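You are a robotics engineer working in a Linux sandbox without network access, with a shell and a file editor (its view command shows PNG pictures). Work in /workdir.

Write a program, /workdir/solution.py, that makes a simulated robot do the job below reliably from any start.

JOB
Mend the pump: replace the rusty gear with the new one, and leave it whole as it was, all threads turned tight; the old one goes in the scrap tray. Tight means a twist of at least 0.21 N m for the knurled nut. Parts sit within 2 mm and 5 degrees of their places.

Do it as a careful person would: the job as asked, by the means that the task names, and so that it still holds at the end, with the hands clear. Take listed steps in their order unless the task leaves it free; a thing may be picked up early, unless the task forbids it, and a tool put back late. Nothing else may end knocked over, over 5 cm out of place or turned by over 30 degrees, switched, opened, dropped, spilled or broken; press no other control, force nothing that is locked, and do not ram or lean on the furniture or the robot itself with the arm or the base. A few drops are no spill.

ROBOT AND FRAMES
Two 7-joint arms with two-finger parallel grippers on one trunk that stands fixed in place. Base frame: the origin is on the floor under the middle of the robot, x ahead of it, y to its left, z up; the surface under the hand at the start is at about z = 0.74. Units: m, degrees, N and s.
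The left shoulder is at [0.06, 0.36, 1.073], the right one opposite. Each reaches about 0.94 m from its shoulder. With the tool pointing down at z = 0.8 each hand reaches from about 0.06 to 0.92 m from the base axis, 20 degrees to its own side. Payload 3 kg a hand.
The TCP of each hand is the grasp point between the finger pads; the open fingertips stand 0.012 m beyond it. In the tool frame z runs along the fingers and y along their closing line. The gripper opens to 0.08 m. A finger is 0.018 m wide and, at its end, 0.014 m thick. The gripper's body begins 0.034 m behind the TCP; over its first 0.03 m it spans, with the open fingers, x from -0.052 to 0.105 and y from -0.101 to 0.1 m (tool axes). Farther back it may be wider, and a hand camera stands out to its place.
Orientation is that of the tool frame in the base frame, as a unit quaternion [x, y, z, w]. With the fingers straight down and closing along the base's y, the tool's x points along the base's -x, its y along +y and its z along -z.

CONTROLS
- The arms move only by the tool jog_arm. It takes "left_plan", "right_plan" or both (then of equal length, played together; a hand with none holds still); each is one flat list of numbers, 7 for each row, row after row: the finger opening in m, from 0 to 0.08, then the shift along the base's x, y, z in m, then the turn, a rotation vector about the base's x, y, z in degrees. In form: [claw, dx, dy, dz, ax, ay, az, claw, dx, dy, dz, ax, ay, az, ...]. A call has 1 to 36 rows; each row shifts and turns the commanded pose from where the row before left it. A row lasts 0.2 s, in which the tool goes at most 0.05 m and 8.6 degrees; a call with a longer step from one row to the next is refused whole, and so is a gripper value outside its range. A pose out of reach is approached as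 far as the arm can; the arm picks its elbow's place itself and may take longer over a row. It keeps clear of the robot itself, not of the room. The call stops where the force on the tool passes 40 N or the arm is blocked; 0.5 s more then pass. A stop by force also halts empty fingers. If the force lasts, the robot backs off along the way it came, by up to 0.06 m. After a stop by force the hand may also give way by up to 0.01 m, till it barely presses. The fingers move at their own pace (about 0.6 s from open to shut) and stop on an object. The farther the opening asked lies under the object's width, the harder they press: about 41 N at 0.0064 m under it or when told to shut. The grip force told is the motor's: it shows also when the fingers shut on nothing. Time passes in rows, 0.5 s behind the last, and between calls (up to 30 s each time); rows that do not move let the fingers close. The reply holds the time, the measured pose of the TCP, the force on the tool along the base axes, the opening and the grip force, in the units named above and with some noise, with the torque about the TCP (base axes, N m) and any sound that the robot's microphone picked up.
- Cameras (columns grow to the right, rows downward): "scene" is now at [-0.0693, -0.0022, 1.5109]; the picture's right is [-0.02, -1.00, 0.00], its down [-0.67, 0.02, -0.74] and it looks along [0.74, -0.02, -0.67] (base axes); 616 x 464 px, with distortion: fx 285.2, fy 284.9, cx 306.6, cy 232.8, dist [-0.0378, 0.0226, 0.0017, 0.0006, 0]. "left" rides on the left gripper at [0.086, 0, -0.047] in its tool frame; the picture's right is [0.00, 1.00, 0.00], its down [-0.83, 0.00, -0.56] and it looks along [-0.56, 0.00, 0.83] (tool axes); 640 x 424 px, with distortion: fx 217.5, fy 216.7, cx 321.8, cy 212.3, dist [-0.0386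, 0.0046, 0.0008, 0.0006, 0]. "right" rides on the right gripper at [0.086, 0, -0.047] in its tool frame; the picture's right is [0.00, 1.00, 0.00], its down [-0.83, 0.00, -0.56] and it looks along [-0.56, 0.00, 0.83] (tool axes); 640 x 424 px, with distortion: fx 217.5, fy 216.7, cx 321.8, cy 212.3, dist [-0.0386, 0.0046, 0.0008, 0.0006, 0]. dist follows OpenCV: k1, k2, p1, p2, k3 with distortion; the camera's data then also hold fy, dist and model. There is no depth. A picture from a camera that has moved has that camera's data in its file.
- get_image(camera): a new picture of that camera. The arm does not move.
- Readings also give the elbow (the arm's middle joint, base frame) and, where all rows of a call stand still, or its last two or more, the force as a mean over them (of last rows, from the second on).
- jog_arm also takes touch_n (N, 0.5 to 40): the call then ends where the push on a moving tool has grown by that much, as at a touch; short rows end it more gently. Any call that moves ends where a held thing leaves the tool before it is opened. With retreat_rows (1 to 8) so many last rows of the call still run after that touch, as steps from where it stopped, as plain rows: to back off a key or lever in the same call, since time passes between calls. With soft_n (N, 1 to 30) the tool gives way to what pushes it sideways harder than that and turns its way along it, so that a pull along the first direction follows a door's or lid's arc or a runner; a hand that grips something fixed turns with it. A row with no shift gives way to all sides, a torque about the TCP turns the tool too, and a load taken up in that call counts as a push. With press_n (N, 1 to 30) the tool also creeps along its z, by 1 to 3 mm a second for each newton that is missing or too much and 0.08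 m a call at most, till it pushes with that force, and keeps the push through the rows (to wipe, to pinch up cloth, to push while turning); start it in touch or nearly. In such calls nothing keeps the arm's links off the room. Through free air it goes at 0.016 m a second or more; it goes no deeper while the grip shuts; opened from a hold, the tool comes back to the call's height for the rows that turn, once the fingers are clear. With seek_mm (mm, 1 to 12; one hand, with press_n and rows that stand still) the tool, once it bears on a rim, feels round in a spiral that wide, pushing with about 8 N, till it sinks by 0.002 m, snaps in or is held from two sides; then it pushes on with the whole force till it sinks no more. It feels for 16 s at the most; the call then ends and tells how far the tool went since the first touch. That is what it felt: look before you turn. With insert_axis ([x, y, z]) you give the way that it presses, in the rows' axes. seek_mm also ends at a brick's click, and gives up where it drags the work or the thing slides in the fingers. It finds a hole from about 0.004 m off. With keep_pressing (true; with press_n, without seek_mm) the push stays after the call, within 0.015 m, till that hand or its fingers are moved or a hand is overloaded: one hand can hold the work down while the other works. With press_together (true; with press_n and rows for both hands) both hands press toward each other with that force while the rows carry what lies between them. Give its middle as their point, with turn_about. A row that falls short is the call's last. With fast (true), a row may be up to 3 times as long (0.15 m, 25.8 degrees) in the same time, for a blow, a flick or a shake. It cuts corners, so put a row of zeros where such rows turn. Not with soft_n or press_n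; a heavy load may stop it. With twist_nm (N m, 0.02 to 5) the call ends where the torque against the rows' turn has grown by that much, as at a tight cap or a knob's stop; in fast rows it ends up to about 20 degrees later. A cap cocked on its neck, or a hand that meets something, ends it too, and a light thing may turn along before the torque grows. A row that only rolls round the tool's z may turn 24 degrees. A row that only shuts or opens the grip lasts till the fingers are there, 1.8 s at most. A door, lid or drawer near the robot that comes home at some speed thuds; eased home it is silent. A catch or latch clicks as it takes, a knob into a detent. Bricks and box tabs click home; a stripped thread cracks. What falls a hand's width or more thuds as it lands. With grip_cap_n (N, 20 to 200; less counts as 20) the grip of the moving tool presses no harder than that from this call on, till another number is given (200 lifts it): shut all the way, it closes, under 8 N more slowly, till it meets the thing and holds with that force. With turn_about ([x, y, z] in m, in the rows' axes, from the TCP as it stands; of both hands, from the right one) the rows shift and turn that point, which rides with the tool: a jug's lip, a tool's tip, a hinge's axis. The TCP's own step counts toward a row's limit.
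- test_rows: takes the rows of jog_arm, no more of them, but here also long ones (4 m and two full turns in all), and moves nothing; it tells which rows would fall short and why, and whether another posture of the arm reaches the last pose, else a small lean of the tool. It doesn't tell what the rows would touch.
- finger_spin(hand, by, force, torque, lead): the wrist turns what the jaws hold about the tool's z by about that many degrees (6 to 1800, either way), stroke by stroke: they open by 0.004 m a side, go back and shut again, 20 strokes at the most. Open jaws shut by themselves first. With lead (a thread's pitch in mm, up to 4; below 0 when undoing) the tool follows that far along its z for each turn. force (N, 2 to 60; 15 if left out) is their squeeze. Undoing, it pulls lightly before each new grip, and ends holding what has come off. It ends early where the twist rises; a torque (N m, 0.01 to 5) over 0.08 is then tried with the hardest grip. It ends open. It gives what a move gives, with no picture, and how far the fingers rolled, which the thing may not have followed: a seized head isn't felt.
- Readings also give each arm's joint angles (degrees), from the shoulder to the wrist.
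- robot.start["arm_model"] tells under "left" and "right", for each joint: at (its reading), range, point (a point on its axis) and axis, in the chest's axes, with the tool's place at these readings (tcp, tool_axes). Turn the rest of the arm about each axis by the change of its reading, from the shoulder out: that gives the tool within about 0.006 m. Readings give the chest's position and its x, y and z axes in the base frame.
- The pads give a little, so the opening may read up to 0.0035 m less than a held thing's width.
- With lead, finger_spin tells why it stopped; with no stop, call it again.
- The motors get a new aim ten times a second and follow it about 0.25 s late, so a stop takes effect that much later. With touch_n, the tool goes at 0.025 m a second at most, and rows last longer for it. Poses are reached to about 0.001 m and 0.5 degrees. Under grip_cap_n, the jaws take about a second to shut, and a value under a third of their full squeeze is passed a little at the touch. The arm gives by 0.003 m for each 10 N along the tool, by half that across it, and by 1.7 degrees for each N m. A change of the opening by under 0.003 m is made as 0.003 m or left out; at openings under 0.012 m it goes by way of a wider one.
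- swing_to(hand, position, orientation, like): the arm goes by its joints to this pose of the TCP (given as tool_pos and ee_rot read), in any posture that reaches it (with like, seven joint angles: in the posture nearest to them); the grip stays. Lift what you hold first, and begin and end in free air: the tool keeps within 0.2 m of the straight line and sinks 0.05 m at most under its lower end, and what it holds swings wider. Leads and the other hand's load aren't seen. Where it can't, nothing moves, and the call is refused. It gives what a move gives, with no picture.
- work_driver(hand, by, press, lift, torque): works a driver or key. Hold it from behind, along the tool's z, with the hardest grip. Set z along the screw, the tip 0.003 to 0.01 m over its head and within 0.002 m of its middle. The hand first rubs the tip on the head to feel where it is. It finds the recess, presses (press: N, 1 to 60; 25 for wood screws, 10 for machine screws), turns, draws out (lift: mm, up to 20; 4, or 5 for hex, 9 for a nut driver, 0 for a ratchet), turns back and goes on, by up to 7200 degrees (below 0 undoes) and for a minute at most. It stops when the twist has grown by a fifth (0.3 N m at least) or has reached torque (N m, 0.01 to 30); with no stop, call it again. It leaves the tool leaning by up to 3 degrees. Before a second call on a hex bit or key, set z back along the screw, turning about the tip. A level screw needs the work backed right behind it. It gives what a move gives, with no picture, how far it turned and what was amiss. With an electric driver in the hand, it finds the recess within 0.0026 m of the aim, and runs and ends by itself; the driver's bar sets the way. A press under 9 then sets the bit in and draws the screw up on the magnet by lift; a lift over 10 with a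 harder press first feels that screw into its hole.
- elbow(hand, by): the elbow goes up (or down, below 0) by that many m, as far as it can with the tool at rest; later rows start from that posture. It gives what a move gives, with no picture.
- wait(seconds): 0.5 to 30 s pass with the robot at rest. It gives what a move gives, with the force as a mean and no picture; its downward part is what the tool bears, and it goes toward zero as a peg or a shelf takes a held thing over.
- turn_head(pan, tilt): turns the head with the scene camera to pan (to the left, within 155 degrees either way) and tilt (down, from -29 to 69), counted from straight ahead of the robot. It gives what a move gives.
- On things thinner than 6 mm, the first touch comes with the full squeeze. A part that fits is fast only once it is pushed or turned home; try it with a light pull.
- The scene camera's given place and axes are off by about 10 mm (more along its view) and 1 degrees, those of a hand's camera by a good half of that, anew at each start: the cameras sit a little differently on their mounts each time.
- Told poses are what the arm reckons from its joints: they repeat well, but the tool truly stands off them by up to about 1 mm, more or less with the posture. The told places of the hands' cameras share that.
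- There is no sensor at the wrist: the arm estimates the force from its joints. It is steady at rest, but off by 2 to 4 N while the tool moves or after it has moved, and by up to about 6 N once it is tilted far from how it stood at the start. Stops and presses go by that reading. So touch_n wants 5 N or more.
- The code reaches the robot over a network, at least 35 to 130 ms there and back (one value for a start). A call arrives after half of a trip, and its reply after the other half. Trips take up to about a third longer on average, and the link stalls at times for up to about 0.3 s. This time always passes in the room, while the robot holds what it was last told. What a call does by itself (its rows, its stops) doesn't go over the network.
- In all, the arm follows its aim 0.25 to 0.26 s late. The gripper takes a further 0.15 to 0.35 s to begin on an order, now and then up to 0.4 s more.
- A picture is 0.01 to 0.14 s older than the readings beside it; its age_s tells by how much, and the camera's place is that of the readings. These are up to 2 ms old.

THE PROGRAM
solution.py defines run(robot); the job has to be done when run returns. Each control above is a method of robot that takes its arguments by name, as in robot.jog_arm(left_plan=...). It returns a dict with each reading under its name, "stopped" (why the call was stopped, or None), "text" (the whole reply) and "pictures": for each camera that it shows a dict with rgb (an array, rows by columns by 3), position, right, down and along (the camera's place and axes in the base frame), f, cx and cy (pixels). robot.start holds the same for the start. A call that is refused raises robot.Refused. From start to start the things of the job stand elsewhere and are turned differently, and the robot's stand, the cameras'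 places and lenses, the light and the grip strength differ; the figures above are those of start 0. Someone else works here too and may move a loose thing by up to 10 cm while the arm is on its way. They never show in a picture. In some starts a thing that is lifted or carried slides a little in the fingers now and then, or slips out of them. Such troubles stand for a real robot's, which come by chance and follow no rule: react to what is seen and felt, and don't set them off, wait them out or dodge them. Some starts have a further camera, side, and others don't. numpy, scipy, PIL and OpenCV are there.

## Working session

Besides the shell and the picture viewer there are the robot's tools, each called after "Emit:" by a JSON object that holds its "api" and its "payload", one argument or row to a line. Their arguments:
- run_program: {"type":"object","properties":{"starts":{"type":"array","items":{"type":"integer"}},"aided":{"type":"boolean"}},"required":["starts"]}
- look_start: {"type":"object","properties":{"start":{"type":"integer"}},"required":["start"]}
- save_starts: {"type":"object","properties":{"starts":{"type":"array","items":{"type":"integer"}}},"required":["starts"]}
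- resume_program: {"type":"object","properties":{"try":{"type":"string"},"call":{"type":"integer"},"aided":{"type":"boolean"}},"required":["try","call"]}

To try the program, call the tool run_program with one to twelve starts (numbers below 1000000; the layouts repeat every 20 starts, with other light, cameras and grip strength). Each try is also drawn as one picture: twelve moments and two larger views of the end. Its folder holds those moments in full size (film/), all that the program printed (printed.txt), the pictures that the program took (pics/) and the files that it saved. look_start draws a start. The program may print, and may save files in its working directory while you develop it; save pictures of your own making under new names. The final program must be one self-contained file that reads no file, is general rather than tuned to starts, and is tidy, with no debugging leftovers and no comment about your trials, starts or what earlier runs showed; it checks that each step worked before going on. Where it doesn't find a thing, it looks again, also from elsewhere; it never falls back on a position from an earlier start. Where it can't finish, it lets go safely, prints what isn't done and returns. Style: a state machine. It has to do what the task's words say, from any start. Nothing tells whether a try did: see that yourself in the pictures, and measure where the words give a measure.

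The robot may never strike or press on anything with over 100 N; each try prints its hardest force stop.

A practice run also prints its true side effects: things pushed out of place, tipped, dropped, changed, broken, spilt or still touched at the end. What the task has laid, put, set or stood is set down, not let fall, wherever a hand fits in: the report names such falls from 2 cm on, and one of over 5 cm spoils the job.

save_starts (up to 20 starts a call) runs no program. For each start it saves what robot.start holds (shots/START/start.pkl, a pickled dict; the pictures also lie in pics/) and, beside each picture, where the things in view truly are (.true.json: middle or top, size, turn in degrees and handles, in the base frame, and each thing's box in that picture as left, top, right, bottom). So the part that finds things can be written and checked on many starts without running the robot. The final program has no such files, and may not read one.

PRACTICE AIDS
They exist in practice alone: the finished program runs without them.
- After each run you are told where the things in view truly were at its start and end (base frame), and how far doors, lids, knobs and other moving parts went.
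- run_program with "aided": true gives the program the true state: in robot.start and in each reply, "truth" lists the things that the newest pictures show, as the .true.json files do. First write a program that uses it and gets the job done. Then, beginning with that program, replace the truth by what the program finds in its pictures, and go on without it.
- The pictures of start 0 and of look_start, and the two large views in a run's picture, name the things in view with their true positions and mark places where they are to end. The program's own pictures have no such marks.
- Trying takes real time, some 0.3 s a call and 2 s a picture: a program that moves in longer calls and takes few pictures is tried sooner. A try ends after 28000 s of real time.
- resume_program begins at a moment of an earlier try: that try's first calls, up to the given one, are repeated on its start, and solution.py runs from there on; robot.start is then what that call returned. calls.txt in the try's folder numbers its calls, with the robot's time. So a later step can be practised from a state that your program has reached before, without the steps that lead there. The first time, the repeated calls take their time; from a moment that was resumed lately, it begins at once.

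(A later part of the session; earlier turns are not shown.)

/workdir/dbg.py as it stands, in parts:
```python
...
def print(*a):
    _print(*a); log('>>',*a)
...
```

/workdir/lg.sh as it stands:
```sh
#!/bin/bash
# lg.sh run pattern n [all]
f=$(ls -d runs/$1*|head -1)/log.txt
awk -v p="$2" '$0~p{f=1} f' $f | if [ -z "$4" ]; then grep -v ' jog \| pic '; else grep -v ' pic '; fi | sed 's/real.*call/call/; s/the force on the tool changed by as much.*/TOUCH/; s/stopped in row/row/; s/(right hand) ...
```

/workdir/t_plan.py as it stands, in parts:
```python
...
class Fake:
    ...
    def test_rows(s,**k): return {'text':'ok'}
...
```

Emit:
{"api": "run_program", "payload": {
  "starts": [2,5,6,9,12,13,14,15,16,18,19],
  "aided": true
}}

```text
start 2: the program ran to its end; ended at 1324 s after 562 calls; force stops 0; side effects: none; picture: runs/021_start2/film.png
truly, at the start (base frame, m): drive gear middle [0.63, -0.081, 0.798], turned -90.0 degrees; new gear middle [0.57, -0.302, 0.767], turned 82.0 degrees; wear plate middle [0.63, -0.1, 0.798], turned -90.0 degrees; pump cover middle [0.63, -0.1, 0.813], turned -90.0 degrees; knurled nut middle [0.63, -0.042, 0.832], turned -90.0 degrees; knurled nut middle [0.63, -0.158, 0.832], turned -90.0 degrees; scrap top [0.68, 0.2, 0.744], turned -90.0 degrees; scrap tray middle [0.68, 0.2, 0.755], turned -90.0 degrees; gear block middle [0.69, -0.34, 0.752], turned -90.0 degrees; gear pump leaflet middle [0.914, -0.156, 0.873], turned -102.0 degrees
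truly, at the end (base frame, m): drive gear middle [0.63, -0.081, 0.799], turned -89.0 degrees; wear plate middle [0.63, -0.1, 0.798], turned -90.0 degrees; pump cover middle [0.63, -0.1, 0.813], turned -90.0 degrees; knurled nut middle [0.484, -0.392, 0.752], turned -13.0 degrees; knurled nut middle [0.63, -0.158, 0.832], turned -102.0 degrees; rusty gear middle [0.681, 0.171, 0.771], turned 165.0 degrees; scrap top [0.68, 0.2, 0.744], turned -90.0 degrees; gear block middle [0.69, -0.34, 0.752], turned -90.0 degrees
The right hand takes the shaft-side nut to the table.
The right hand takes the far nut to the table.
Trouble in CARRY: the right hand stopped in row 16 (right hand): the held thing left the tool; the commanded pose is now the measured one
The right hand takes the cover to the table.
The right hand takes the wear plate to the table.
The right hand takes the rusty gear to the tray.
The right hand takes the new gear to its seat.
The new gear stops 20.0 mm above its place.
The new gear stops 20.1 mm above its place.
The right hand takes the wear plate to its seat.
The right hand takes the cover to its seat.
The cover stops 35.0 mm above its place.
The right hand takes the far nut to the table.
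Trouble in CARRY: the right hand stopped in row 11 (right hand): the held thing left the tool; the commanded pose is now the measured one
The right hand takes the far nut to the table.
The right hand takes the far nut to the table.
The right hand takes the far nut to its seat.
The right hand takes the shaft-side nut to its seat.
Trouble in LOWER: the shaft-side nut cannot be put in its seat as it is held
Trouble in CARRY: the right hand does not get where it is sent
The right hand takes the shaft-side nut to the table.
Trouble in GRASP: the right hand does not get where it is sent
Not done: not in place, or not tight: shaft-side nut

start 5: the program ran to its end; ended at 1162 s after 535 calls; force stops 0; side effects: none; picture: runs/021_start5/film.png
truly, at the start (base frame, m): drive gear middle [0.63, -0.081, 0.798], turned -90.0 degrees; new gear middle [0.608, -0.31, 0.767], turned -154.0 degrees; wear plate middle [0.63, -0.1, 0.798], turned -90.0 degrees; pump cover middle [0.63, -0.1, 0.813], turned -90.0 degrees; knurled nut middle [0.63, -0.042, 0.832], turned -90.0 degrees; knurled nut middle [0.63, -0.158, 0.832], turned -90.0 degrees; scrap top [0.68, 0.2, 0.744], turned -90.0 degrees; scrap tray middle [0.68, 0.2, 0.755], turned -90.0 degrees; gear block middle [0.69, -0.34, 0.752], turned -90.0 degrees; gear pump leaflet middle [0.887, -0.163, 0.873], turned -95.0 degrees
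truly, at the end (base frame, m): drive gear middle [0.63, -0.081, 0.799], turned -91.0 degrees; wear plate middle [0.63, -0.1, 0.798], turned -90.0 degrees; pump cover middle [0.63, -0.1, 0.813], turned -90.0 degrees; knurled nut middle [0.63, -0.042, 0.832], turned 94.0 degrees; knurled nut middle [0.63, -0.158, 0.832], turned 62.0 degrees; rusty gear middle [0.681, 0.169, 0.771], turned 165.0 degrees; scrap top [0.68, 0.2, 0.744], turned -90.0 degrees
The right hand takes the shaft-side nut to the table.
The right hand takes the far nut to the table.
The right hand takes the cover to the table.
The right hand takes the wear plate to the table.
The right hand takes the rusty gear to the tray.
The right hand takes the new gear to its seat.
The right hand takes the wear plate to its seat.
The right hand takes the cover to its seat.
The right hand takes the far nut to its seat.
The right hand takes the shaft-side nut to its seat.
Done: the new gear is in, the pump is whole and tight, the rusty gear is in the tray.

start 6: the program ran to its end; ended at 752 s after 325 calls; force stops 0; side effects: none; picture: runs/021_start6/film.png
truly, at the start (base frame, m): drive gear middle [0.73, -0.081, 0.798], turned -90.0 degrees; new gear middle [0.627, -0.111, 0.767], turned 17.0 degrees; wear plate middle [0.73, -0.1, 0.798], turned -90.0 degrees; pump cover middle [0.73, -0.1, 0.813], turned -90.0 degrees; knurled nut middle [0.73, -0.042, 0.832], turned -90.0 degrees; knurled nut middle [0.73, -0.158, 0.832], turned -90.0 degrees; scrap top [0.78, 0.2, 0.744], turned -90.0 degrees; scrap tray middle [0.78, 0.2, 0.755], turned -90.0 degrees; gear block middle [0.79, -0.34, 0.752], turned -90.0 degrees
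truly, at the end (base frame, m): drive gear middle [0.73, -0.081, 0.799], turned -90.0 degrees; new gear middle [0.627, -0.111, 0.767], turned 17.0 degrees; wear plate middle [0.679, -0.44, 0.744], turned -90.0 degrees; pump cover middle [0.582, 0.053, 0.751], turned -90.0 degrees; knurled nut middle [0.583, -0.403, 0.756], turned -65.0 degrees; knurled nut middle [0.601, -0.339, 0.754], turned -113.0 degrees; rusty gear middle [0.762, 0.17, 0.771], turned 133.0 degrees; scrap top [0.78, 0.2, 0.744], turned -90.0 degrees
The right hand takes the shaft-side nut to the table.
The right hand takes the far nut to the table.
Trouble in CARRY: the right hand stopped in row 18 (right hand): the held thing left the tool; the commanded pose is now the measured one
The right hand takes the cover to the table.
The right hand takes the wear plate to the table.
The right hand takes the rusty gear to the table.
The right hand takes the rusty gear to the tray.
solution.py:582: RuntimeWarning: divide by zero encountered in scalar divide
  step = 1.3 / max(norm(slope, axis=1).max() for slope in slopes)
Trouble in LOCATE: zero-size array to reduction operation maximum which has no identity
Trouble in LOCATE: zero-size array to reduction operation maximum which has no identity
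Trouble in LOCATE: zero-size array to reduction operation maximum which has no identity
Not done: not in place, or not tight: new gear, wear plate, cover, far nut, shaft-side nut

start 9: the program ran to its end; ended at 1167 s after 507 calls; force stops 0; side effects: none; picture: runs/021_start9/film.png
truly, at the start (base frame, m): drive gear middle [0.63, -0.181, 0.798], turned -90.0 degrees; new gear middle [0.74, -0.299, 0.767], turned -57.0 degrees; wear plate middle [0.63, -0.2, 0.798], turned -90.0 degrees; pump cover middle [0.63, -0.2, 0.813], turned -90.0 degrees; knurled nut middle [0.63, -0.142, 0.832], turned -90.0 degrees; knurled nut middle [0.63, -0.258, 0.832], turned -90.0 degrees; scrap top [0.68, 0.1, 0.744], turned -90.0 degrees; scrap tray middle [0.68, 0.1, 0.755], turned -90.0 degrees; gear block middle [0.69, -0.44, 0.752], turned -90.0 degrees
truly, at the end (base frame, m): drive gear middle [0.63, -0.181, 0.799], turned -91.0 degrees; new gear middle [0.63, -0.22, 0.787], turned -63.0 degrees; wear plate middle [0.63, -0.2, 0.798], turned -90.0 degrees; pump cover middle [0.63, -0.2, 0.813], turned -90.0 degrees; knurled nut middle [0.63, -0.142, 0.832], turned 138.0 degrees; knurled nut middle [0.63, -0.258, 0.832], turned -136.0 degrees; rusty gear middle [0.68, 0.1, 0.771], turned -104.0 degrees; scrap top [0.68, 0.1, 0.744], turned -90.0 degrees; gear block middle [0.69, -0.44, 0.752], turned -90.0 degrees
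The right hand takes the shaft-side nut to the table.
The right hand takes the far nut to the table.
The right hand takes the cover to the table.
The right hand takes the wear plate to the table.
The right hand takes the rusty gear to the tray.
The right hand takes the new gear to its seat.
The right hand takes the wear plate to its seat.
The right hand takes the cover to its seat.
The right hand takes the far nut to its seat.
The right hand takes the shaft-side nut to its seat.
Done: the new gear is in, the pump is whole and tight, the rusty gear is in the tray.

start 12: the program ran to its end; ended at 1238 s after 538 calls; force stops 0; side effects: none; picture: runs/021_start12/film.png
truly, at the start (base frame, m): drive gear middle [0.63, -0.081, 0.798], turned -90.0 degrees; new gear middle [0.733, -0.112, 0.767], turned -104.0 degrees; wear plate middle [0.63, -0.1, 0.798], turned -90.0 degrees; pump cover middle [0.63, -0.1, 0.813], turned -90.0 degrees; knurled nut middle [0.63, -0.042, 0.832], turned -90.0 degrees; knurled nut middle [0.63, -0.158, 0.832], turned -90.0 degrees; scrap top [0.68, 0.2, 0.744], turned -90.0 degrees; gear block middle [0.69, -0.34, 0.752], turned -90.0 degrees; scrap tray middle [0.68, 0.2, 0.755], turned -90.0 degrees; gear pump leaflet middle [0.92, -0.127, 0.873], turned -87.0 degrees
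truly, at the end (base frame, m): drive gear middle [0.63, -0.081, 0.799], turned -90.0 degrees; wear plate middle [0.63, -0.1, 0.798], turned -90.0 degrees; pump cover middle [0.63, -0.1, 0.813], turned -90.0 degrees; knurled nut middle [0.63, -0.042, 0.832], turned 140.0 degrees; knurled nut middle [0.63, -0.158, 0.832], turned 126.0 degrees; rusty gear middle [0.682, 0.169, 0.771], turned 165.0 degrees; scrap top [0.68, 0.2, 0.744], turned -90.0 degrees
The right hand takes the shaft-side nut to the table.
The right hand takes the far nut to the table.
The right hand takes the cover to the table.
The right hand takes the wear plate to the table.
The right hand takes the rusty gear to the tray.
The right hand takes the new gear to its seat.
The right hand takes the wear plate to its seat.
The wear plate stops 42.6 mm above its place.
The wear plate stops 42.0 mm above its place.
The right hand takes the cover to its seat.
The right hand takes the far nut to its seat.
The right hand takes the shaft-side nut to its seat.
Done: the new gear is in, the pump is whole and tight, the rusty gear is in the tray.

start 13: the program ran to its end; ended at 1425 s after 646 calls; force stops 1, the hardest at 40 N; side effects: none; picture: runs/021_start13/film.png
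truly, at the start (base frame, m): drive gear middle [0.68, 0.019, 0.798], turned -90.0 degrees; new gear middle [0.798, 0.093, 0.767], turned -139.0 degrees; wear plate middle [0.68, 0.0, 0.798], turned -90.0 degrees; pump cover middle [0.68, 0.0, 0.813], turned -90.0 degrees; knurled nut middle [0.68, 0.058, 0.832], turned -90.0 degrees; knurled nut middle [0.68, -0.058, 0.832], turned -90.0 degrees; scrap top [0.73, 0.3, 0.744], turned -90.0 degrees; gear block middle [0.74, -0.24, 0.752], turned -90.0 degrees; scrap tray middle [0.73, 0.3, 0.755], turned -90.0 degrees
truly, at the end (base frame, m): drive gear middle [0.68, 0.019, 0.798], turned -89.0 degrees; new gear middle [0.68, -0.02, 0.787], turned -36.0 degrees; wear plate middle [0.68, 0.0, 0.798], turned -90.0 degrees; pump cover middle [0.68, 0.0, 0.813], turned -90.0 degrees; knurled nut middle [0.68, 0.058, 0.832], turned 162.0 degrees; knurled nut middle [0.68, -0.058, 0.832], turned 94.0 degrees; rusty gear middle [0.731, 0.3, 0.771], turned -106.0 degrees; scrap top [0.73, 0.3, 0.744], turned -90.0 degrees
The right hand takes the shaft-side nut to the table.
The right hand takes the far nut to the table.
The right hand takes the cover to the table.
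The right hand takes the wear plate to the table.
The left hand takes the rusty gear to the tray.
The right hand takes the new gear to its seat.
The right hand takes the wear plate to its seat.
The right hand takes the cover to its seat.
Trouble in LIFT: the right hand stopped in row 7 (right hand): the held thing left the tool; the commanded pose is now the measured one
The right hand takes the cover to its seat.
The cover stops 34.1 mm above its place.
The cover stops 34.0 mm above its place.
The cover stops 21.3 mm above its place.
The cover stops 35.2 mm above its place.
The right hand takes the far nut to its seat.
Trouble in TIGHTEN: the far nut does not get tight
The right hand takes the far nut to its seat.
The right hand takes the shaft-side nut to its seat.
Done: the new gear is in, the pump is whole and tight, the rusty gear is in the tray.

start 14: the program ran to its end; ended at 1371 s after 589 calls; force stops 0; side effects: none; picture: runs/021_start14/film.png
truly, at the start (base frame, m): drive gear middle [0.73, -0.131, 0.798], turned -90.0 degrees; new gear middle [0.718, -0.348, 0.767], turned -40.0 degrees; wear plate middle [0.73, -0.15, 0.798], turned -90.0 degrees; pump cover middle [0.73, -0.15, 0.813], turned -90.0 degrees; knurled nut middle [0.73, -0.092, 0.832], turned -90.0 degrees; knurled nut middle [0.73, -0.208, 0.832], turned -90.0 degrees; scrap top [0.78, 0.15, 0.744], turned -90.0 degrees; scrap tray middle [0.78, 0.15, 0.755], turned -90.0 degrees
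truly, at the end (base frame, m): drive gear middle [0.73, -0.131, 0.799], turned -87.0 degrees; wear plate middle [0.73, -0.15, 0.798], turned -90.0 degrees; pump cover middle [0.73, -0.15, 0.813], turned -90.0 degrees; knurled nut middle [0.73, -0.092, 0.832], turned 37.0 degrees; knurled nut middle [0.73, -0.208, 0.832], turned 176.0 degrees; rusty gear middle [0.763, 0.119, 0.771], turned 165.0 degrees; scrap top [0.78, 0.15, 0.744], turned -90.0 degrees
The right hand takes the shaft-side nut to the table.
The right hand takes the far nut to the table.
The right hand takes the cover to the table.
The right hand takes the wear plate to the table.
The right hand takes the rusty gear to the tray.
Trouble in GRASP: the fingers met something on the way to the rusty gear
The right hand takes the rusty gear to the tray.
The right hand takes the new gear to its seat.
The right hand takes the wear plate to its seat.
The right hand takes the cover to its seat.
The right hand takes the far nut to its seat.
Trouble in TIGHTEN: the far nut does not get tight
The right hand takes the far nut to its seat.
The right hand takes the shaft-side nut to its seat.
Done: the new gear is in, the pump is whole and tight, the rusty gear is in the tray.

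start 15: the program ran to its end; ended at 1216 s after 533 calls; force stops 0; side effects: none; picture: runs/021_start15/film.png
truly, at the start (base frame, m): drive gear middle [0.63, -0.031, 0.798], turned -90.0 degrees; new gear middle [0.739, -0.129, 0.767], turned -21.0 degrees; wear plate middle [0.63, -0.05, 0.798], turned -90.0 degrees; pump cover middle [0.63, -0.05, 0.813], turned -90.0 degrees; knurled nut middle [0.63, 0.008, 0.832], turned -90.0 degrees; knurled nut middle [0.63, -0.108, 0.832], turned -90.0 degrees; scrap top [0.68, 0.25, 0.744], turned -90.0 degrees; scrap tray middle [0.68, 0.25, 0.755], turned -90.0 degrees; gear block middle [0.69, -0.29, 0.752], turned -90.0 degrees
truly, at the end (base frame, m): drive gear middle [0.63, -0.031, 0.799], turned -90.0 degrees; new gear middle [0.63, -0.07, 0.787], turned -90.0 degrees; wear plate middle [0.63, -0.05, 0.798], turned -90.0 degrees; pump cover middle [0.63, -0.05, 0.813], turned -90.0 degrees; knurled nut middle [0.63, 0.008, 0.832], turned 56.0 degrees; knurled nut middle [0.63, -0.108, 0.832], turned 104.0 degrees; rusty gear middle [0.663, 0.22, 0.771], turned 165.0 degrees; scrap top [0.68, 0.25, 0.744], turned -90.0 degrees
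The right hand takes the shaft-side nut to the table.
The right hand takes the far nut to the table.
The right hand takes the cover to the table.
The right hand takes the wear plate to the table.
The right hand takes the rusty gear to the tray.
The right hand takes the new gear to its seat.
The right hand takes the wear plate to its seat.
The wear plate stops 42.3 mm above its place.
The right hand takes the cover to its seat.
The right hand takes the far nut to its seat.
The right hand takes the shaft-side nut to its seat.
Done: the new gear is in, the pump is whole and tight, the rusty gear is in the tray.

start 16: the program ran to its end; ended at 1234 s after 561 calls; force stops 0; side effects: none; picture: runs/021_start16/film.png
truly, at the start (base frame, m): drive gear middle [0.63, -0.081, 0.798], turned -90.0 degrees; new gear middle [0.731, -0.079, 0.767], turned -176.0 degrees; wear plate middle [0.63, -0.1, 0.798], turned -90.0 degrees; pump cover middle [0.63, -0.1, 0.813], turned -90.0 degrees; knurled nut middle [0.63, -0.042, 0.832], turned -90.0 degrees; knurled nut middle [0.63, -0.158, 0.832], turned -90.0 degrees; scrap top [0.68, 0.2, 0.744], turned -90.0 degrees; scrap tray middle [0.68, 0.2, 0.755], turned -90.0 degrees; gear block middle [0.69, -0.34, 0.752], turned -90.0 degrees; gear pump leaflet middle [0.881, -0.105, 0.873], turned -92.0 degrees
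truly, at the end (base frame, m): drive gear middle [0.63, -0.081, 0.799], turned -90.0 degrees; new gear middle [0.63, -0.119, 0.787], turned -172.0 degrees; wear plate middle [0.63, -0.1, 0.798], turned -90.0 degrees; pump cover middle [0.63, -0.1, 0.813], turned -90.0 degrees; knurled nut middle [0.63, -0.042, 0.832], turned 1.0 degrees; knurled nut middle [0.63, -0.158, 0.832], turned 47.0 degrees; rusty gear middle [0.679, 0.169, 0.771], turned 164.0 degrees; scrap top [0.68, 0.2, 0.744], turned -90.0 degrees
The right hand takes the shaft-side nut to the table.
The right hand takes the far nut to the table.
The right hand takes the cover to the table.
The right hand takes the wear plate to the table.
The right hand takes the rusty gear to the tray.
The right hand takes the new gear to its seat.
The right hand takes the wear plate to its seat.
The wear plate stops 40.9 mm above its place.
The wear plate stops 17.7 mm above its place.
The right hand takes the cover to its seat.
The right hand takes the far nut to its seat.
The right hand takes the shaft-side nut to its seat.
Done: the new gear is in, the pump is whole and tight, the rusty gear is in the tray.

start 18: the program ran to its end; ended at 1551 s after 709 calls; force stops 0; side effects: none; picture: runs/021_start18/film.png
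truly, at the start (base frame, m): drive gear middle [0.63, -0.131, 0.798], turned -90.0 degrees; new gear middle [0.588, -0.367, 0.767], turned -71.0 degrees; wear plate middle [0.63, -0.15, 0.798], turned -90.0 degrees; pump cover middle [0.63, -0.15, 0.813], turned -90.0 degrees; knurled nut middle [0.63, -0.092, 0.832], turned -90.0 degrees; knurled nut middle [0.63, -0.208, 0.832], turned -90.0 degrees; scrap top [0.68, 0.15, 0.744], turned -90.0 degrees; scrap tray middle [0.68, 0.15, 0.755], turned -90.0 degrees; gear block middle [0.69, -0.39, 0.752], turned -90.0 degrees; gear pump leaflet middle [0.848, -0.25, 0.873], turned -93.0 degrees
truly, at the end (base frame, m): drive gear middle [0.63, -0.131, 0.799], turned -92.0 degrees; new gear middle [0.63, -0.17, 0.787], turned -61.0 degrees; wear plate middle [0.63, -0.15, 0.798], turned -90.0 degrees; pump cover middle [0.63, -0.15, 0.813], turned -90.0 degrees; knurled nut middle [0.63, -0.092, 0.832], turned 137.0 degrees; knurled nut middle [0.63, -0.208, 0.832], turned -180.0 degrees; rusty gear middle [0.681, 0.122, 0.771], turned -76.0 degrees; scrap top [0.68, 0.15, 0.744], turned -90.0 degrees
The right hand takes the shaft-side nut to the table.
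The right hand takes the far nut to the table.
The right hand takes the cover to the table.
The right hand takes the wear plate to the table.
The right hand takes the rusty gear to the tray.
The right hand takes the new gear to its seat.
The right hand takes the wear plate to its seat.
The right hand takes the cover to its seat.
The cover stops 34.3 mm above its place.
The cover stops 34.9 mm above its place.
The cover stops 33.7 mm above its place.
The cover stops 35.4 mm above its place.
The cover stops 34.5 mm above its place.
The right hand takes the far nut to its seat.
Trouble in SCREW: the far nut does not run down
The right hand takes the far nut to its seat.
The right hand takes the shaft-side nut to its seat.
Done: the new gear is in, the pump is whole and tight, the rusty gear is in the tray.

start 19: the program ran to its end; ended at 1680 s after 691 calls; force stops 0; side effects: none; picture: runs/021_start19/film.png
truly, at the start (base frame, m): drive gear middle [0.73, -0.131, 0.798], turned -90.0 degrees; new gear middle [0.801, -0.514, 0.767], turned -20.0 degrees; wear plate middle [0.73, -0.15, 0.798], turned -90.0 degrees; pump cover middle [0.73, -0.15, 0.813], turned -90.0 degrees; knurled nut middle [0.73, -0.092, 0.832], turned -90.0 degrees; knurled nut middle [0.73, -0.208, 0.832], turned -90.0 degrees; scrap top [0.78, 0.15, 0.744], turned -90.0 degrees; scrap tray middle [0.78, 0.15, 0.755], turned -90.0 degrees; gear block middle [0.79, -0.39, 0.752], turned -90.0 degrees
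truly, at the end (base frame, m): drive gear middle [0.73, -0.131, 0.799], turned -89.0 degrees; wear plate middle [0.73, -0.15, 0.798], turned -90.0 degrees; pump cover middle [0.73, -0.15, 0.813], turned -90.0 degrees; knurled nut middle [0.73, -0.092, 0.832], turned 63.0 degrees; knurled nut middle [0.73, -0.208, 0.832], turned 163.0 degrees; rusty gear middle [0.781, 0.12, 0.771], turned -180.0 degrees; scrap top [0.78, 0.15, 0.744], turned -90.0 degrees
The right hand takes the shaft-side nut to the table.
The right hand takes the far nut to the table.
The right hand takes the cover to the table.
The right hand takes the wear plate to the table.
The right hand takes the rusty gear to the tray.
The right hand takes the new gear to its seat.
The right hand takes the wear plate to its seat.
Trouble in CARRY: the right hand stopped in row 11 (right hand): the held thing left the tool; the commanded pose is now the measured one
The right hand draws the wear plate clear.
The right hand draws the wear plate clear.
The right hand draws the wear plate clear.
The right hand takes the wear plate to its seat.
The right hand takes the cover to its seat.
The right hand takes the far nut to its seat.
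Trouble in CARRY: the right hand stopped in row 15 (right hand): the held thing left the tool; the commanded pose is now the measured one
The right hand takes the far nut to the table.
The right hand takes the far nut to the table.
The right hand takes the far nut to the table.
The right hand takes the far nut to its seat.
The right hand takes the shaft-side nut to its seat.
Done: the new gear is in, the pump is whole and tight, the rusty gear is in the tray.
```

```bash
cd /workdir; ./lg.sh 021_start6 'takes the rusty gear to the table' 70 | tail -42; echo ------; ./lg.sh 021_start2 'takes the shaft-side nut to its seat' 60 a
```

```text
 621.0 elbow left 1.1569 1.1738 [0. 0.1 0.2]
 627.2 identify tray 0.50 near [780.8 200.1 755. ] (780.3,200.1,740.0) tilt 0.0 yaw 90.2 0.50@0 0.3s | truth-est [-0.3 -0.1 0. ] tilt 0 yaw -90.0 
 627.2 == CHOOSE rusty gear TRAY call 264
 627.2 == PLAN rusty gear TRAY call 264
 636.3 can_pass right True (489.4,40.0,791.7) yaw 0.0 lean [-0. 40.] (760.7,168.8,795.7) yaw 210.0 lean [ 20. -34.6]
 636.3 >> The right hand takes the rusty gear to the tray.
 636.3 == GRASP rusty gear TRAY call 266
 643.0 confirm rusty gear True (487.0,39.8,740.0) tilt 0.0 yaw -77.5 0.63@0 | truth-est [-0.1 -0.6 -0.4] tilt 0 yaw -78.0
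 655.9 == LIFT rusty gear TRAY call 274
 657.4 == CARRY rusty gear TRAY call 275
 658.6 elbow right 1.1961 1.2138 [ 0.2 -0.3 -0.2]
 668.1 load rusty gear grip change [ 0. 0. -0.] [-0. -0. 0.] (763.6,169.7,796.6) tilt 0.5 yaw 132.7 0.72@0 0.70@0 0.66@0 | truth-est [-0.3 -0.6 0. ] tilt 0 yaw 133.0 target-miss [ 1. -0.2 52.6]
 668.1 confirm tray True (780.3,200.1,740.0) tilt 0.0 yaw 90.2 0.61@0 | truth-est [-0.3 -0.1 0. ] tilt 0 yaw -90.0
 668.1 == LOWER rusty gear TRAY call 279
 671.1 elbow right 1.095 1.1111 [-0.2 -0.4 0.3]
 677.5 load rusty gear grip change [0. 0. 0.] [ 0. -0. -0.] (762.9,170.2,744.3) tilt 0.1 yaw 132.5 0.60@1 0.55@1 0.55@1 | truth-est [ 0.3 -0.3 0.3] tilt 0 yaw 133.0 target-miss [0.2 0.3 0.3]
 677.5 == RELEASE rusty gear TRAY call 283
 682.9 == LOCATE rusty gear TRAY call 286
 700.9 elbow left 1.148 1.193 [-0.2 -0.3 0.4]
 707.7 identify rusty gear 0.76 near [762.7 170.3 771.7] (762.3,169.4,744.5) tilt 0.3 yaw 133.0 0.76@0 0.2s | truth-est [-0.1 0.4 -0.8] tilt 0 yaw 133.0 
 709.8 elbow left 1.152 1.2291 [0.1 0. 0.1]
 712.8 elbow left 1.2021 1.218 [ 0. -0.2 0.3]
 717.6 identify tray 0.45 near [780.3 200.1 755. ] (780.4,199.7,740.0) tilt 0.0 yaw 90.5 0.45@0 0.45@0 0.44@0 0.5s | truth-est [-0.4 0.3 0. ] tilt 0 yaw -90.0 
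 719.3 elbow left 1.1591 1.1762 [0. 0.1 0.1]
 724.4 elbow left 1.1549 1.1731 [-0.8 -0.4 -0.2]
 729.6 identify tray 0.44 near [780.4 199.7 755. ] (780.5,200.0,740.0) tilt 0.0 yaw 90.2 0.44@0 0.44@0 0.44@0 0.9s | truth-est [-0.5 0. 0. ] tilt 0 yaw -90.0 
 729.6 == CHOOSE rusty gear TRAY call 306
 729.6 == LOCATE new gear SEAT call 306
 734.3 elbow left 1.187 1.1871 [ 0.1 -0.2 -0.3]
 735.7 >> Trouble in LOCATE: zero-size array to reduction operation maximum which has no identity
 735.7 == RECOVER new gear SEAT call 312
 735.7 == CHOOSE new gear SEAT call 312
 735.7 == LOCATE new gear SEAT call 312
 740.5 >> Trouble in LOCATE: zero-size array to reduction operation maximum which has no identity
 740.5 == RECOVER new gear SEAT call 318
 740.5 == CHOOSE new gear SEAT call 318
 740.5 == LOCATE new gear SEAT call 318
 741.5 elbow left 1.2001 1.1999 [ 0. 0. -0.2]
 745.3 >> Trouble in LOCATE: zero-size array to reduction operation maximum which has no identity
 745.3 == RECOVER new gear SEAT call 324
 745.3 == CLEAR new gear SEAT call 324
 751.8 >> Not done: not in place, or not tight: new gear, wear plate, cover, far nut, shaft-side nut
------
1233.7 >> The right hand takes the shaft-side nut to its seat.
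1233.7 == GRASP shaft-side nut SEAT call 531
1237.4 jog r 8 (482.3,-402.9,798.1) yaw 90.5 lean [ 0. -0.2] gap 38.9 F [ 1.1 -0.1 1.3] err [-0.2 0.1 -0.5] elb 1.34 
1237.4 confirm shaft-side nut True (482.1,-403.0,740.1) tilt 0.0 yaw 149.1 0.82@0 | truth-est [-0.1 -0. 0.2] tilt 0 yaw -36.0
1238.6 jog r 2 (482.4,-403.0,798.2) yaw 90.0 lean [ 0. -0.2] gap 38.9 F [ 0.9 -0.3 1.6] err [ 0.3 -0. -0.4] elb 1.34 
1241.6 jog r 12 {'touch_n': 8} (482.3,-403.1,765.7) yaw 90.0 lean [ 0. -0.2] gap 38.9 F [1.4 0. 2.5] err [ 0.2 -0.1 -0.9] elb 1.31 
1242.6 jog r 2 (482.3,-403.0,765.8) yaw 90.0 lean [ 0. -0.2] gap 38.9 F [ 1.4 -0.1 2.9] err [ 0.2 -0. -0.8] elb 1.31 
1248.8 jog r 2 (482.3,-403.0,765.8) yaw 90.0 lean [ 0. -0.2] gap 27.8 F [1.4 0. 2.7] err [ 0.2 -0. -0.8] elb 1.31 
1248.8 == LIFT shaft-side nut SEAT call 537
1250.6 jog r 5 (482.1,-402.8,780.6) yaw 90.0 lean [ 0. -0.2] gap 27.8 F [ 2.1 -0.2 0.4] err [ 0. 0.2 -0.9] elb 1.32 
1250.6 == CARRY shaft-side nut SEAT call 538
1257.7 jog r 29 (629.0,-41.8,865.7) yaw 226.0 lean [-0. 0.1] gap 26.7 F [2.2 0.8 2. ] err [-0.9 -0.5 -0.5] elb 1.29 
1257.7 anchor [ 0.1 -0. -0. ]
1257.7 load shaft-side nut grip change [-6.7 -0.2 12. ] [ 0. -31.9 0.1] (624.3,-46.5,828.0) tilt 32.0 yaw -70.7 0.65@32 0.65@32 0.65@32 | truth-est [ 2.9 -0.5 1.7] tilt 32 yaw 69.0 target-miss [-5.6 -5.3 3.9]
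1257.7 == LOWER shaft-side nut SEAT call 540
1257.7 >> Trouble in LOWER: the shaft-side nut cannot be put in its seat as it is held
1257.7 == RECOVER shaft-side nut SEAT call 540
1257.7 == LIFT shaft-side nut TABLE call 540
1260.8 jog r 6 (629.4,-41.7,888.1) yaw 226.0 lean [-0. 0.1] gap 26.7 F [ 1.2 1.5 -0.8] err [ 0.3 0.1 -0.4] elb 1.3 
1260.8 == CARRY shaft-side nut TABLE call 541
1264.9 jog r 27 (538.6,-223.6,806.1) yaw 200.3 lean [ -0.5 -17.4] gap 26.7 F [1.1 1.5 0.9] err [ 70.9 143.8 4.9] elb 1.33 
1264.9 >> Trouble in CARRY: the right hand does not get where it is sent
1264.9 == RECOVER shaft-side nut TABLE call 542
1264.9 == PUT_DOWN shaft-side nut TABLE call 542
1271.2 jog r 17 (474.1,-403.5,806.5) yaw 200.2 lean [ -0.6 -17.9] gap 26.7 F [0.7 2.5 1.3] err [0.8 0.3 0.4] elb 1.33 
1274.3 jog r 26 {'touch_n': 6} (474.3,-403.5,778.7) yaw 200.3 lean [ -0.5 -18. ] gap 26.7 F [0.3 0.6 3.8] err [0. 0. 0.] elb 1.3 STOP row 13 TOUCH
1274.3 == RELEASE shaft-side nut TABLE call 544
1275.7 jog r 1 (474.2,-403.5,778.7) yaw 200.2 lean [ -0.6 -17.9] gap 38.6 F [0.4 0.7 3.7] err [-0.1 0. 0. ] elb 1.3 
1276.7 jog r 2 (474.2,-403.5,778.7) yaw 200.2 lean [ -0.5 -18. ] gap 38.6 F [0.3 0.7 3.8] err [-0.1 0. 0. ] elb 1.3 
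1276.7 == LOCATE shaft-side nut TABLE call 546
1279.3 jog r 9 (443.3,-399.0,836.0) yaw 192.9 lean [-0. 0.1] gap 79.6 F [0.7 2.4 1.3] err [-0.1 -0.1 -0. ] elb 1.32 
1283.5 jog r 17 (443.2,-399.2,835.9) yaw 115.9 lean [0.1 0.2] gap 79.6 F [0.6 0.1 1.1] err [-0.2 -0.3 -0.1] elb 1.32 
1283.5 identify shaft-side nut 0.36 near [ 483.2 -403. 756. ] (478.3,-403.0,745.7) tilt 65.6 yaw 65.2 0.36@66 0.30@73 0.24@73 9.7s | truth-est [-0.4 -2. -0.2] tilt 72 yaw -13.0 
1296.0 jog r 21 (457.3,-394.5,833.3) yaw 75.6 lean [-0.3 -0.5] gap 79.6 F [ 0. -0.3 1.8] err [-27.1 -4.5 1. ] elb 1.32 
1298.6 jog r 18 (468.3,-392.5,830.9) yaw 36.0 lean [-0.6 -1.2] gap 79.6 F [1.5 2.6 0.2] err [-16.1 -2.5 -1.4] elb 1.31 
1298.6 identify shaft-side nut 0.45 near [ 484.4 -390. 752.2] (475.6,-404.2,747.3) tilt 72.5 yaw 69.0 0.46@75 0.45@72 0.27@106 20.1s | truth-est [ 1.4 -1.1 -0. ] tilt 72 yaw -13.0 
1298.6 == CHOOSE shaft-side nut TABLE call 554
1298.6 == PLAN shaft-side nut SEAT call 554
1298.6 right hand would fall short: row 1, 2, 3, 4, 5, 6, 7 (row 1: joint 6, 7 at its end (1 is at the shoulder); short by 0.033 m and 24.0 degrees; another posture of the arm reaches the last pose)
1298.6 can_pass right False (487.4,-381.8,755.3) yaw 62.3 lean [-39.8 20.9] (422.0,-271.3,766.6) yaw 90.0 lean [27.5 -0. ]
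1298.6 right hand would fall short: row 1, 2, 3, 4, 5, 6, 7 (row 1: joint 6, 7 at its end (1 is at the shoulder); short by 0.031 m and 19.0 degrees; another posture of the arm reaches the last pose)
1298.6 can_pass right False (488.3,-380.1,758.2) yaw 62.3 lean [-31. 16.3] (422.0,-273.4,769.3) yaw 90.0 lean [37.5 -0. ]
1298.6 right hand would fall short: row 1, 2, 3, 4, 5, 6, 7 (row 1: joint 1, 6, 7 at its end (1 is at the shoulder); short by 0.034 m and 22.0 degrees; another posture of the arm reaches the last pose)
1298.6 can_pass right False (488.4,-379.9,758.0) yaw 62.3 lean [-35.4 18.6] (422.0,-273.2,769.5) yaw 90.0 lean [32.5 -0. ]
1298.6 right hand would fall short: row 1, 2 (row 1: joint 5, 6 at its end (1 is at the shoulder); short by 0.018 m and 7.0 degrees; another posture of the arm reaches the last pose)
1298.6 can_pass right False (487.7,-381.3,758.7) yaw 62.3 lean [-8.9 4.7] (427.5,-261.8,758.8) yaw 60.0 lean [-9.1 5.3]
1298.6 right hand would fall short: row 1, 2, 3, 4, 5, 6 (row 1: joint 6, 7 at its end (1 is at the shoulder); short by 0.033 m and 24.0 degrees; another posture of the arm reaches the last pose)
1298.6 can_pass right False (487.4,-381.8,755.3) yaw 62.3 lean [-39.8 20.9] (430.9,-266.1,755.4) yaw 30.0 lean [-22.8 39.4]
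1298.6 can_pass right True (487.5,-381.6,758.8) yaw 62.3 lean [-4.4 2.3] (427.3,-262.1,758.9) yaw 60.0 lean [-4.8 2.8]
1298.6 >> The right hand takes the shaft-side nut to the table.
1298.6 == GRASP shaft-side nut TABLE call 560
1322.5 jog r 10 (474.1,-388.0,824.1) yaw 45.9 lean [-2.2 -0.8] gap 39.6 F [1. 0.6 1.5] err [-13.4 -6.4 26.5] elb 1.31 
1322.5 >> Trouble in GRASP: the right hand does not get where it is sent
1322.5 == RECOVER shaft-side nut TABLE call 561
1322.5 == CLEAR shaft-side nut TABLE call 561
1323.5 jog r 23 (472.7,-387.7,836.0) yaw 45.9 lean [-2.2 -1.3] gap 39.6 F [1.8 0.4 1.9] err [ 82.7 172.2 -224. ] elb 1.31 
1323.5 >> Not done: not in place, or not tight: shaft-side nut
```

```bash
cd /workdir; ./lg.sh 021_start6 'LOCATE new gear SEAT' 14 a; ls runs/021_start2 | head -20; sed -n '538,545p' runs/021_start2/calls.txt | cut -c1-400; python3 - <<'P'
import pickle,numpy as np
s=pickle.load(open('/workdir/shots/0/start.pkl','rb'))
np.set_printoptions(precision=3,suppress=True)
for h in ('left','right'):
    m=s['arm_model'][h]
    print(h)
    for k in m: print(k,np.array(m[k]).tolist())
P
```

```text
 729.6 == LOCATE new gear SEAT call 306
 733.3 jog l 18 (770.9,190.6,838.0) yaw 87.0 lean [-1.4 0.6] gap 80.1 F [ 1. -0.8 -0.5] err [175.2 275.6 -9.4] elb 1.19 
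 734.3 elbow left 1.187 1.1871 [ 0.1 -0.2 -0.3]
 735.7 jog l 17 (760.2,176.2,839.2) yaw 85.1 lean [-1.8 0.6] gap 80.1 F [-0.5 -0.9 1. ] err [164.5 261.2 -8.2] elb 1.19 
 735.7 >> Trouble in LOCATE: zero-size array to reduction operation maximum which has no identity
 735.7 == RECOVER new gear SEAT call 312
 735.7 == CHOOSE new gear SEAT call 312
 735.7 == LOCATE new gear SEAT call 312
 738.1 jog l 17 (750.9,162.4,841.2) yaw 83.8 lean [-2.2 1.1] gap 80.1 F [ 1.7 -0.8 0.4] err [155.2 247.4 -6.2] elb 1.2 
 740.5 jog l 16 (745.0,154.7,842.7) yaw 82.9 lean [-2.6 0.9] gap 80.1 F [ 1. -0.4 2.7] err [149.3 239.7 -4.7] elb 1.2 
 740.5 >> Trouble in LOCATE: zero-size array to reduction operation maximum which has no identity
 740.5 == RECOVER new gear SEAT call 318
 740.5 == CHOOSE new gear SEAT call 318
 740.5 == LOCATE new gear SEAT call 318
calls.txt
film
film.png
log.txt
meta.pkl
pics
printed.txt
solution.py
538 1250.6 s jog_arm
539 1257.7 s jog_arm
540 1257.8 s get_image
541 1260.8 s jog_arm
542 1264.9 s jog_arm
543 1271.2 s jog_arm
544 1274.3 s jog_arm
545 1275.7 s jog_arm
left
at [1.46, -13.62, 4.61, 139.21, 1.35, 54.39, 5.15]
range [[-164.0, 164.0], [-99.0, 99.0], [-164.0, 164.0], [6.0, 174.0], [-164.0, 164.0], [-33.0, 179.0], [-209.0, 119.0]]
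point [[0.06, 0.36, 0.0], [0.06, 0.36, 0.0], [-0.0144, 0.3619, 0.3071], [0.0653, 0.3532, 0.3265], [0.4239, 0.3189, 0.1699], [0.4239, 0.3189, 0.1699], [0.5115, 0.3109, 0.0629]]
axis [[0.0, 0.0, -1.0], [0.0255, 0.9997, 0.0], [0.2354, -0.006, -0.9719], [0.1036, 0.9944, 0.0189], [-0.8096, 0.0732, 0.5824], [0.09, 0.9959, -0.0002], [0.0002, 0.0001, 1.0]]
slides [False, False, False, False, False, False, False]
tcp [0.5115, 0.3109, -0.0371]
tool_axes [[-1.0, 0.0002, 0.0002], [0.0002, 1.0, -0.0001], [-0.0002, -0.0001, -1.0]]
right
at [8.21, 13.52, 4.74, 108.17, -1.32, 58.3, 13.62]
range [[-164.0, 164.0], [-99.0, 99.0], [-164.0, 164.0], [6.0, 174.0], [-164.0, 164.0], [-33.0, 179.0], [-209.0, 119.0]]
point [[0.06, -0.36, 0.0], [0.06, -0.36, 0.0], [0.1331, -0.3495, 0.3072], [0.2112, -0.3313, 0.288], [0.5716, -0.2467, 0.1568], [0.5716, -0.2467, 0.1568], [0.6573, -0.2261, 0.0499]]
axis [[0.0, 0.0, 1.0], [-0.1428, 0.9898, 0.0], [0.2313, 0.0334, 0.9723], [-0.2218, 0.9749, 0.0193], [0.8278, 0.1988, -0.5246], [-0.2337, 0.9723, -0.0003], [0.0011, -0.0001, -1.0]]
slides [False, False, False, False, False, False, False]
tcp [0.6574, -0.2261, -0.0501]
tool_axes [[-1.0, 0.0018, -0.0011], [0.0018, 1.0, -0.0001], [0.0011, -0.0001, -1.0]]
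```

```bash
cd /workdir; sed -n '300,312p' runs/021_start6/calls.txt | tr '\n' ';'; ./lg.sh 021_start6 'takes the rusty gear to the table' 200 a | grep ' jog l\|elbow' | tail -22 | cut -c1-130; cat > solution.py <<'P'
import numpy as np
def run(robot):
    s=robot.start
    print(s['text'][:1500])
    h='left'
    p=np.array(s[h+'_tool_pos']); 
    r=robot.test_rows(left_plan=[0.08,-0.175,-0.275,0.01,0,0,-20]); print(r['text'][:600])
    r=robot.jog_arm(left_plan=[0.08,0,0,0.04,0,0,0]*4); print(r['text'][:900])
    r=robot.test_rows(left_plan=[0.08,-0.175,-0.275,0.01,0,0,-20]); print(r['text'][:600])
    try:
        r=robot.swing_to(hand=h,position=[0.45,0.5,1.05],orientation=[0,1,0,0],like=[0,0,0,130,0,55,5]); print(r['text'][:900])
    except Exception as e: print(e)
P
```

```text
300 719.3 s elbow;301 723.3 s jog_arm;302 723.3 s get_image;303 724.4 s elbow;304 728.6 s jog_arm;305 729.6 s jog_arm;306 729.6 s get_image;307 731.9 s elbow;308 733.3 s jog_arm;309 733.4 s get_image;310 734.3 s elbow;311 735.7 s jog_arm;312 735.7 s get_image; 671.1 elbow right 1.095 1.1111 [-0.2 -0.4 0.3]
 699.5 jog l 26 (762.3,170.1,853.1) yaw -8.6 lean [0.1 0.2] gap 80.1 F [ 0.7 -0.7 1.5] err [-0.4 -0.2 1.4] elb 1.15 
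 700.9 elbow left 1.148 1.193 [-0.2 -0.3 0.4]
 707.7 jog l 31 (724.8,179.9,850.7) yaw -188.3 lean [-0.2 0.2] gap 80.1 F [ 1.1 -0.8 0.4] err [ 0.7 -0.8 -1. ] elb 1.15 
 709.8 elbow left 1.152 1.2291 [0.1 0. 0.1]
 711.7 jog l 7 (740.6,209.0,834.7) yaw -186.0 lean [ 0.2 -0.1] gap 80.1 F [ 2.8 -0.7 2.3] err [-0.7 0.2 -0.3] elb 1.2 
 712.8 elbow left 1.2021 1.218 [ 0. -0.2 0.3]
 717.6 jog l 21 (781.0,199.8,834.9) yaw -83.2 lean [-0. 0.2] gap 80.1 F [ 1.4 -0.7 -1.5] err [ 0.6 -0.3 -0.1] elb 1.16 
 719.3 elbow left 1.1591 1.1762 [0. 0.1 0.1]
 723.3 jog l 17 (780.8,199.6,834.5) yaw -6.0 lean [ 0.5 -0. ] gap 80.1 F [ 1.4 -1.6 0.3] err [ 0.4 -0.1 -0.5] elb 1.15 
 724.4 elbow left 1.1549 1.1731 [-0.8 -0.4 -0.2]
 728.6 jog l 21 (780.8,202.3,835.5) yaw 87.6 lean [-0.6 0.1] gap 80.1 F [ 2.3 -0.8 0. ] err [0.4 2.6 0.5] elb 1.18 
 729.6 jog l 4 (780.9,204.1,836.3) yaw 88.4 lean [-1.1 0.2] gap 80.1 F [1.9 0.5 0.5] err [0.5 4.4 1.3] elb 1.18 
 733.3 jog l 18 (770.9,190.6,838.0) yaw 87.0 lean [-1.4 0.6] gap 80.1 F [ 1. -0.8 -0.5] err [175.2 275.6 -9.4] elb 1.19 
 734.3 elbow left 1.187 1.1871 [ 0.1 -0.2 -0.3]
 735.7 jog l 17 (760.2,176.2,839.2) yaw 85.1 lean [-1.8 0.6] gap 80.1 F [-0.5 -0.9 1. ] err [164.5 261.2 -8.2] elb 1.19 
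 738.1 jog l 17 (750.9,162.4,841.2) yaw 83.8 lean [-2.2 1.1] gap 80.1 F [ 1.7 -0.8 0.4] err [155.2 247.4 -6.2] elb 1.2 
 740.5 jog l 16 (745.0,154.7,842.7) yaw 82.9 lean [-2.6 0.9] gap 80.1 F [ 1. -0.4 2.7] err [149.3 239.7 -4.7] elb 1.2 
 741.5 elbow left 1.2001 1.1999 [ 0. 0. -0.2]
 742.9 jog l 16 (739.7,146.5,843.8) yaw 81.9 lean [-2.5 1. ] gap 80.1 F [2.3 0.9 0.4] err [144. 231.5 -3.6] elb 1.2 
 745.3 jog l 16 (733.6,139.2,844.4) yaw 81.1 lean [-2.7 1.3] gap 80.1 F [1.3 0. 0.3] err [137.9 224.2 -3. ] elb 1.2 
 751.8 jog l 28 (389.3,560.8,1059.5) yaw 0.1 lean [-0.1 0.1] gap 80.1 F [ 0.8 -2.6 -1.4] err [-0.7 0.8 -0.5] elb 1.27 
```

Emit:
{"api": "resume_program", "payload": {
  "try": "021_start6",
  "call": 307
}}

```text
start 6: the program ran to its end; ended at 739 s after 4 calls; force stops 0; side effects: none; picture: runs/022_start6/film.png
truly, at the start (base frame, m): drive gear middle [0.73, -0.081, 0.798], turned -90.0 degrees; new gear middle [0.627, -0.111, 0.767], turned 17.0 degrees; wear plate middle [0.73, -0.1, 0.798], turned -90.0 degrees; pump cover middle [0.73, -0.1, 0.813], turned -90.0 degrees; knurled nut middle [0.73, -0.042, 0.832], turned -90.0 degrees; knurled nut middle [0.73, -0.158, 0.832], turned -90.0 degrees; scrap top [0.78, 0.2, 0.744], turned -90.0 degrees; scrap tray middle [0.78, 0.2, 0.755], turned -90.0 degrees; gear block middle [0.79, -0.34, 0.752], turned -90.0 degrees
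truly, at the end (base frame, m): drive gear middle [0.73, -0.081, 0.799], turned -90.0 degrees; new gear middle [0.627, -0.111, 0.767], turned 17.0 degrees; wear plate middle [0.679, -0.44, 0.744], turned -90.0 degrees; pump cover middle [0.582, 0.053, 0.751], turned -90.0 degrees; knurled nut middle [0.583, -0.403, 0.756], turned -65.0 degrees; knurled nut middle [0.601, -0.339, 0.754], turned -113.0 degrees; rusty gear middle [0.762, 0.17, 0.771], turned 133.0 degrees; scrap top [0.78, 0.2, 0.744], turned -90.0 degrees
per_force: 0.1
left_joint angles: [163.1, -59.8, -138.0, 75.5, -40.5, 59.9, 119.1]
left_elbow: [0.3669, 0.396, 1.179]
left hand out of reach, approached as far as the arm can: row 1
right_tool_pos: [0.3907, -0.5597, 1.061]
right_ee_rot: [0.002, 1.0, 0.001, 0.003]
right_contact_force: [-0.4, -1.2, 0.5]
right_wrist_torque: [0.2, -0.13, -0.17]
right_finger_gap: 0.0796
right_gripper_force: 0.0
right_joint angles: [-147.6, 51.4, 124.8, 145.2, -41.5, 74.8, 3.5]
right_elbow: [-0.0871, -0.5341, 1.307]
chest position: [-0.0, 0.0, 1.0729]
chest axes: [[1.0, 0.0, 0.0], [0.0, 1.0, 0.0], [0.0, 0.0, 1.0]]
left hand would fall short: row 1 (row 1: joint 1, 7 at its end (1 is at the shoulder); short by 0.305 m and 18.0 degrees; another posture of the arm reaches the last pose)
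time: 733.3
left_tool_pos: [0.7805, 0.2049, 0.9956]
left_ee_rot: [-0.697, 0.717, -0.005, -0.009]
left_contact_force: [1.9, -1.3, 0.7]
left_wrist_torque: [0.33, 0.03, 0.06]
left_finger_gap: 0.0801
left_gripper_force: 0.2
left_joint angles: [161.2, -48.6, -132.3, 71.5, -34.0, 74.2, 116.1]
left_elbow: [0.339, 0.3901, 1.2399]
right_tool_pos: [0.3908, -0.5597, 1.061]
right_ee_rot: [0.002, 1.0, 0.001, 0.002]
right_contact_force: [-0.1, -1.0, 0.6]
right_wrist_torque: [0.01, -0.18, -0.01]
right_finger_gap: 0.0796
right_gripper_force: 0.1
right_joint angles: [-147.6, 51.4, 124.8, 145.2, -41.5, 74.8, 3.5]
right_elbow: [-0.0871, -0.5341, 1.307]
left joints allow a turn about the tool's z of: [330.0, 0.0]
chest position: [0.0001, 0.0001, 1.0729]
chest axes: [[1.0, 0.0, -0.0001], [0.0, 1.0, -0.0001], [0.0001, 0.0001, 1.0]]
left hand would fall short: row 1 (row 1: joint 1, 7 at its end (1 is at the shoulder); short by 0.211 m and 12.0 degrees; another posture of the arm reaches the last pose)
time: 738.9
left_tool_pos: [0.4499, 0.5, 1.0502]
left_ee_rot: [0.001, 1.0, 0.001, 0.001]
left_contact_force: [3.2, -1.6, 1.4]
left_wrist_torque: [0.29, 0.17, 0.18]
left_finger_gap: 0.0801
left_gripper_force: 0.1
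left_joint angles: [-10.2, -22.1, -9.1, 144.8, -4.2, 57.0, -16.6]
left_elbow: [0.0152, 0.3649, 1.3961]
right_tool_pos: [0.3908, -0.5597, 1.061]
right_ee_rot: [0.002, 1.0, 0.001, 0.003]
right_contact_force: [-0.4, -1.1, 0.0]
right_wrist_torque: [0.33, -0.02, -0.02]
right_finger_gap: 0.0796
right_gripper_force: 0.0
right_joint angles: [-147.6, 51.4, 124.8, 145.2, -41.5, 74.8, 3.5]
right_elbow: [-0.0871, -0.5341, 1.307]
chest position: [-0.0, 0.0, 1.0729]
chest axes: [[1.0, 0.0, 0.0], [0.0, 1.0, 0.0], [0.0, 0.0, 1.0]]
```

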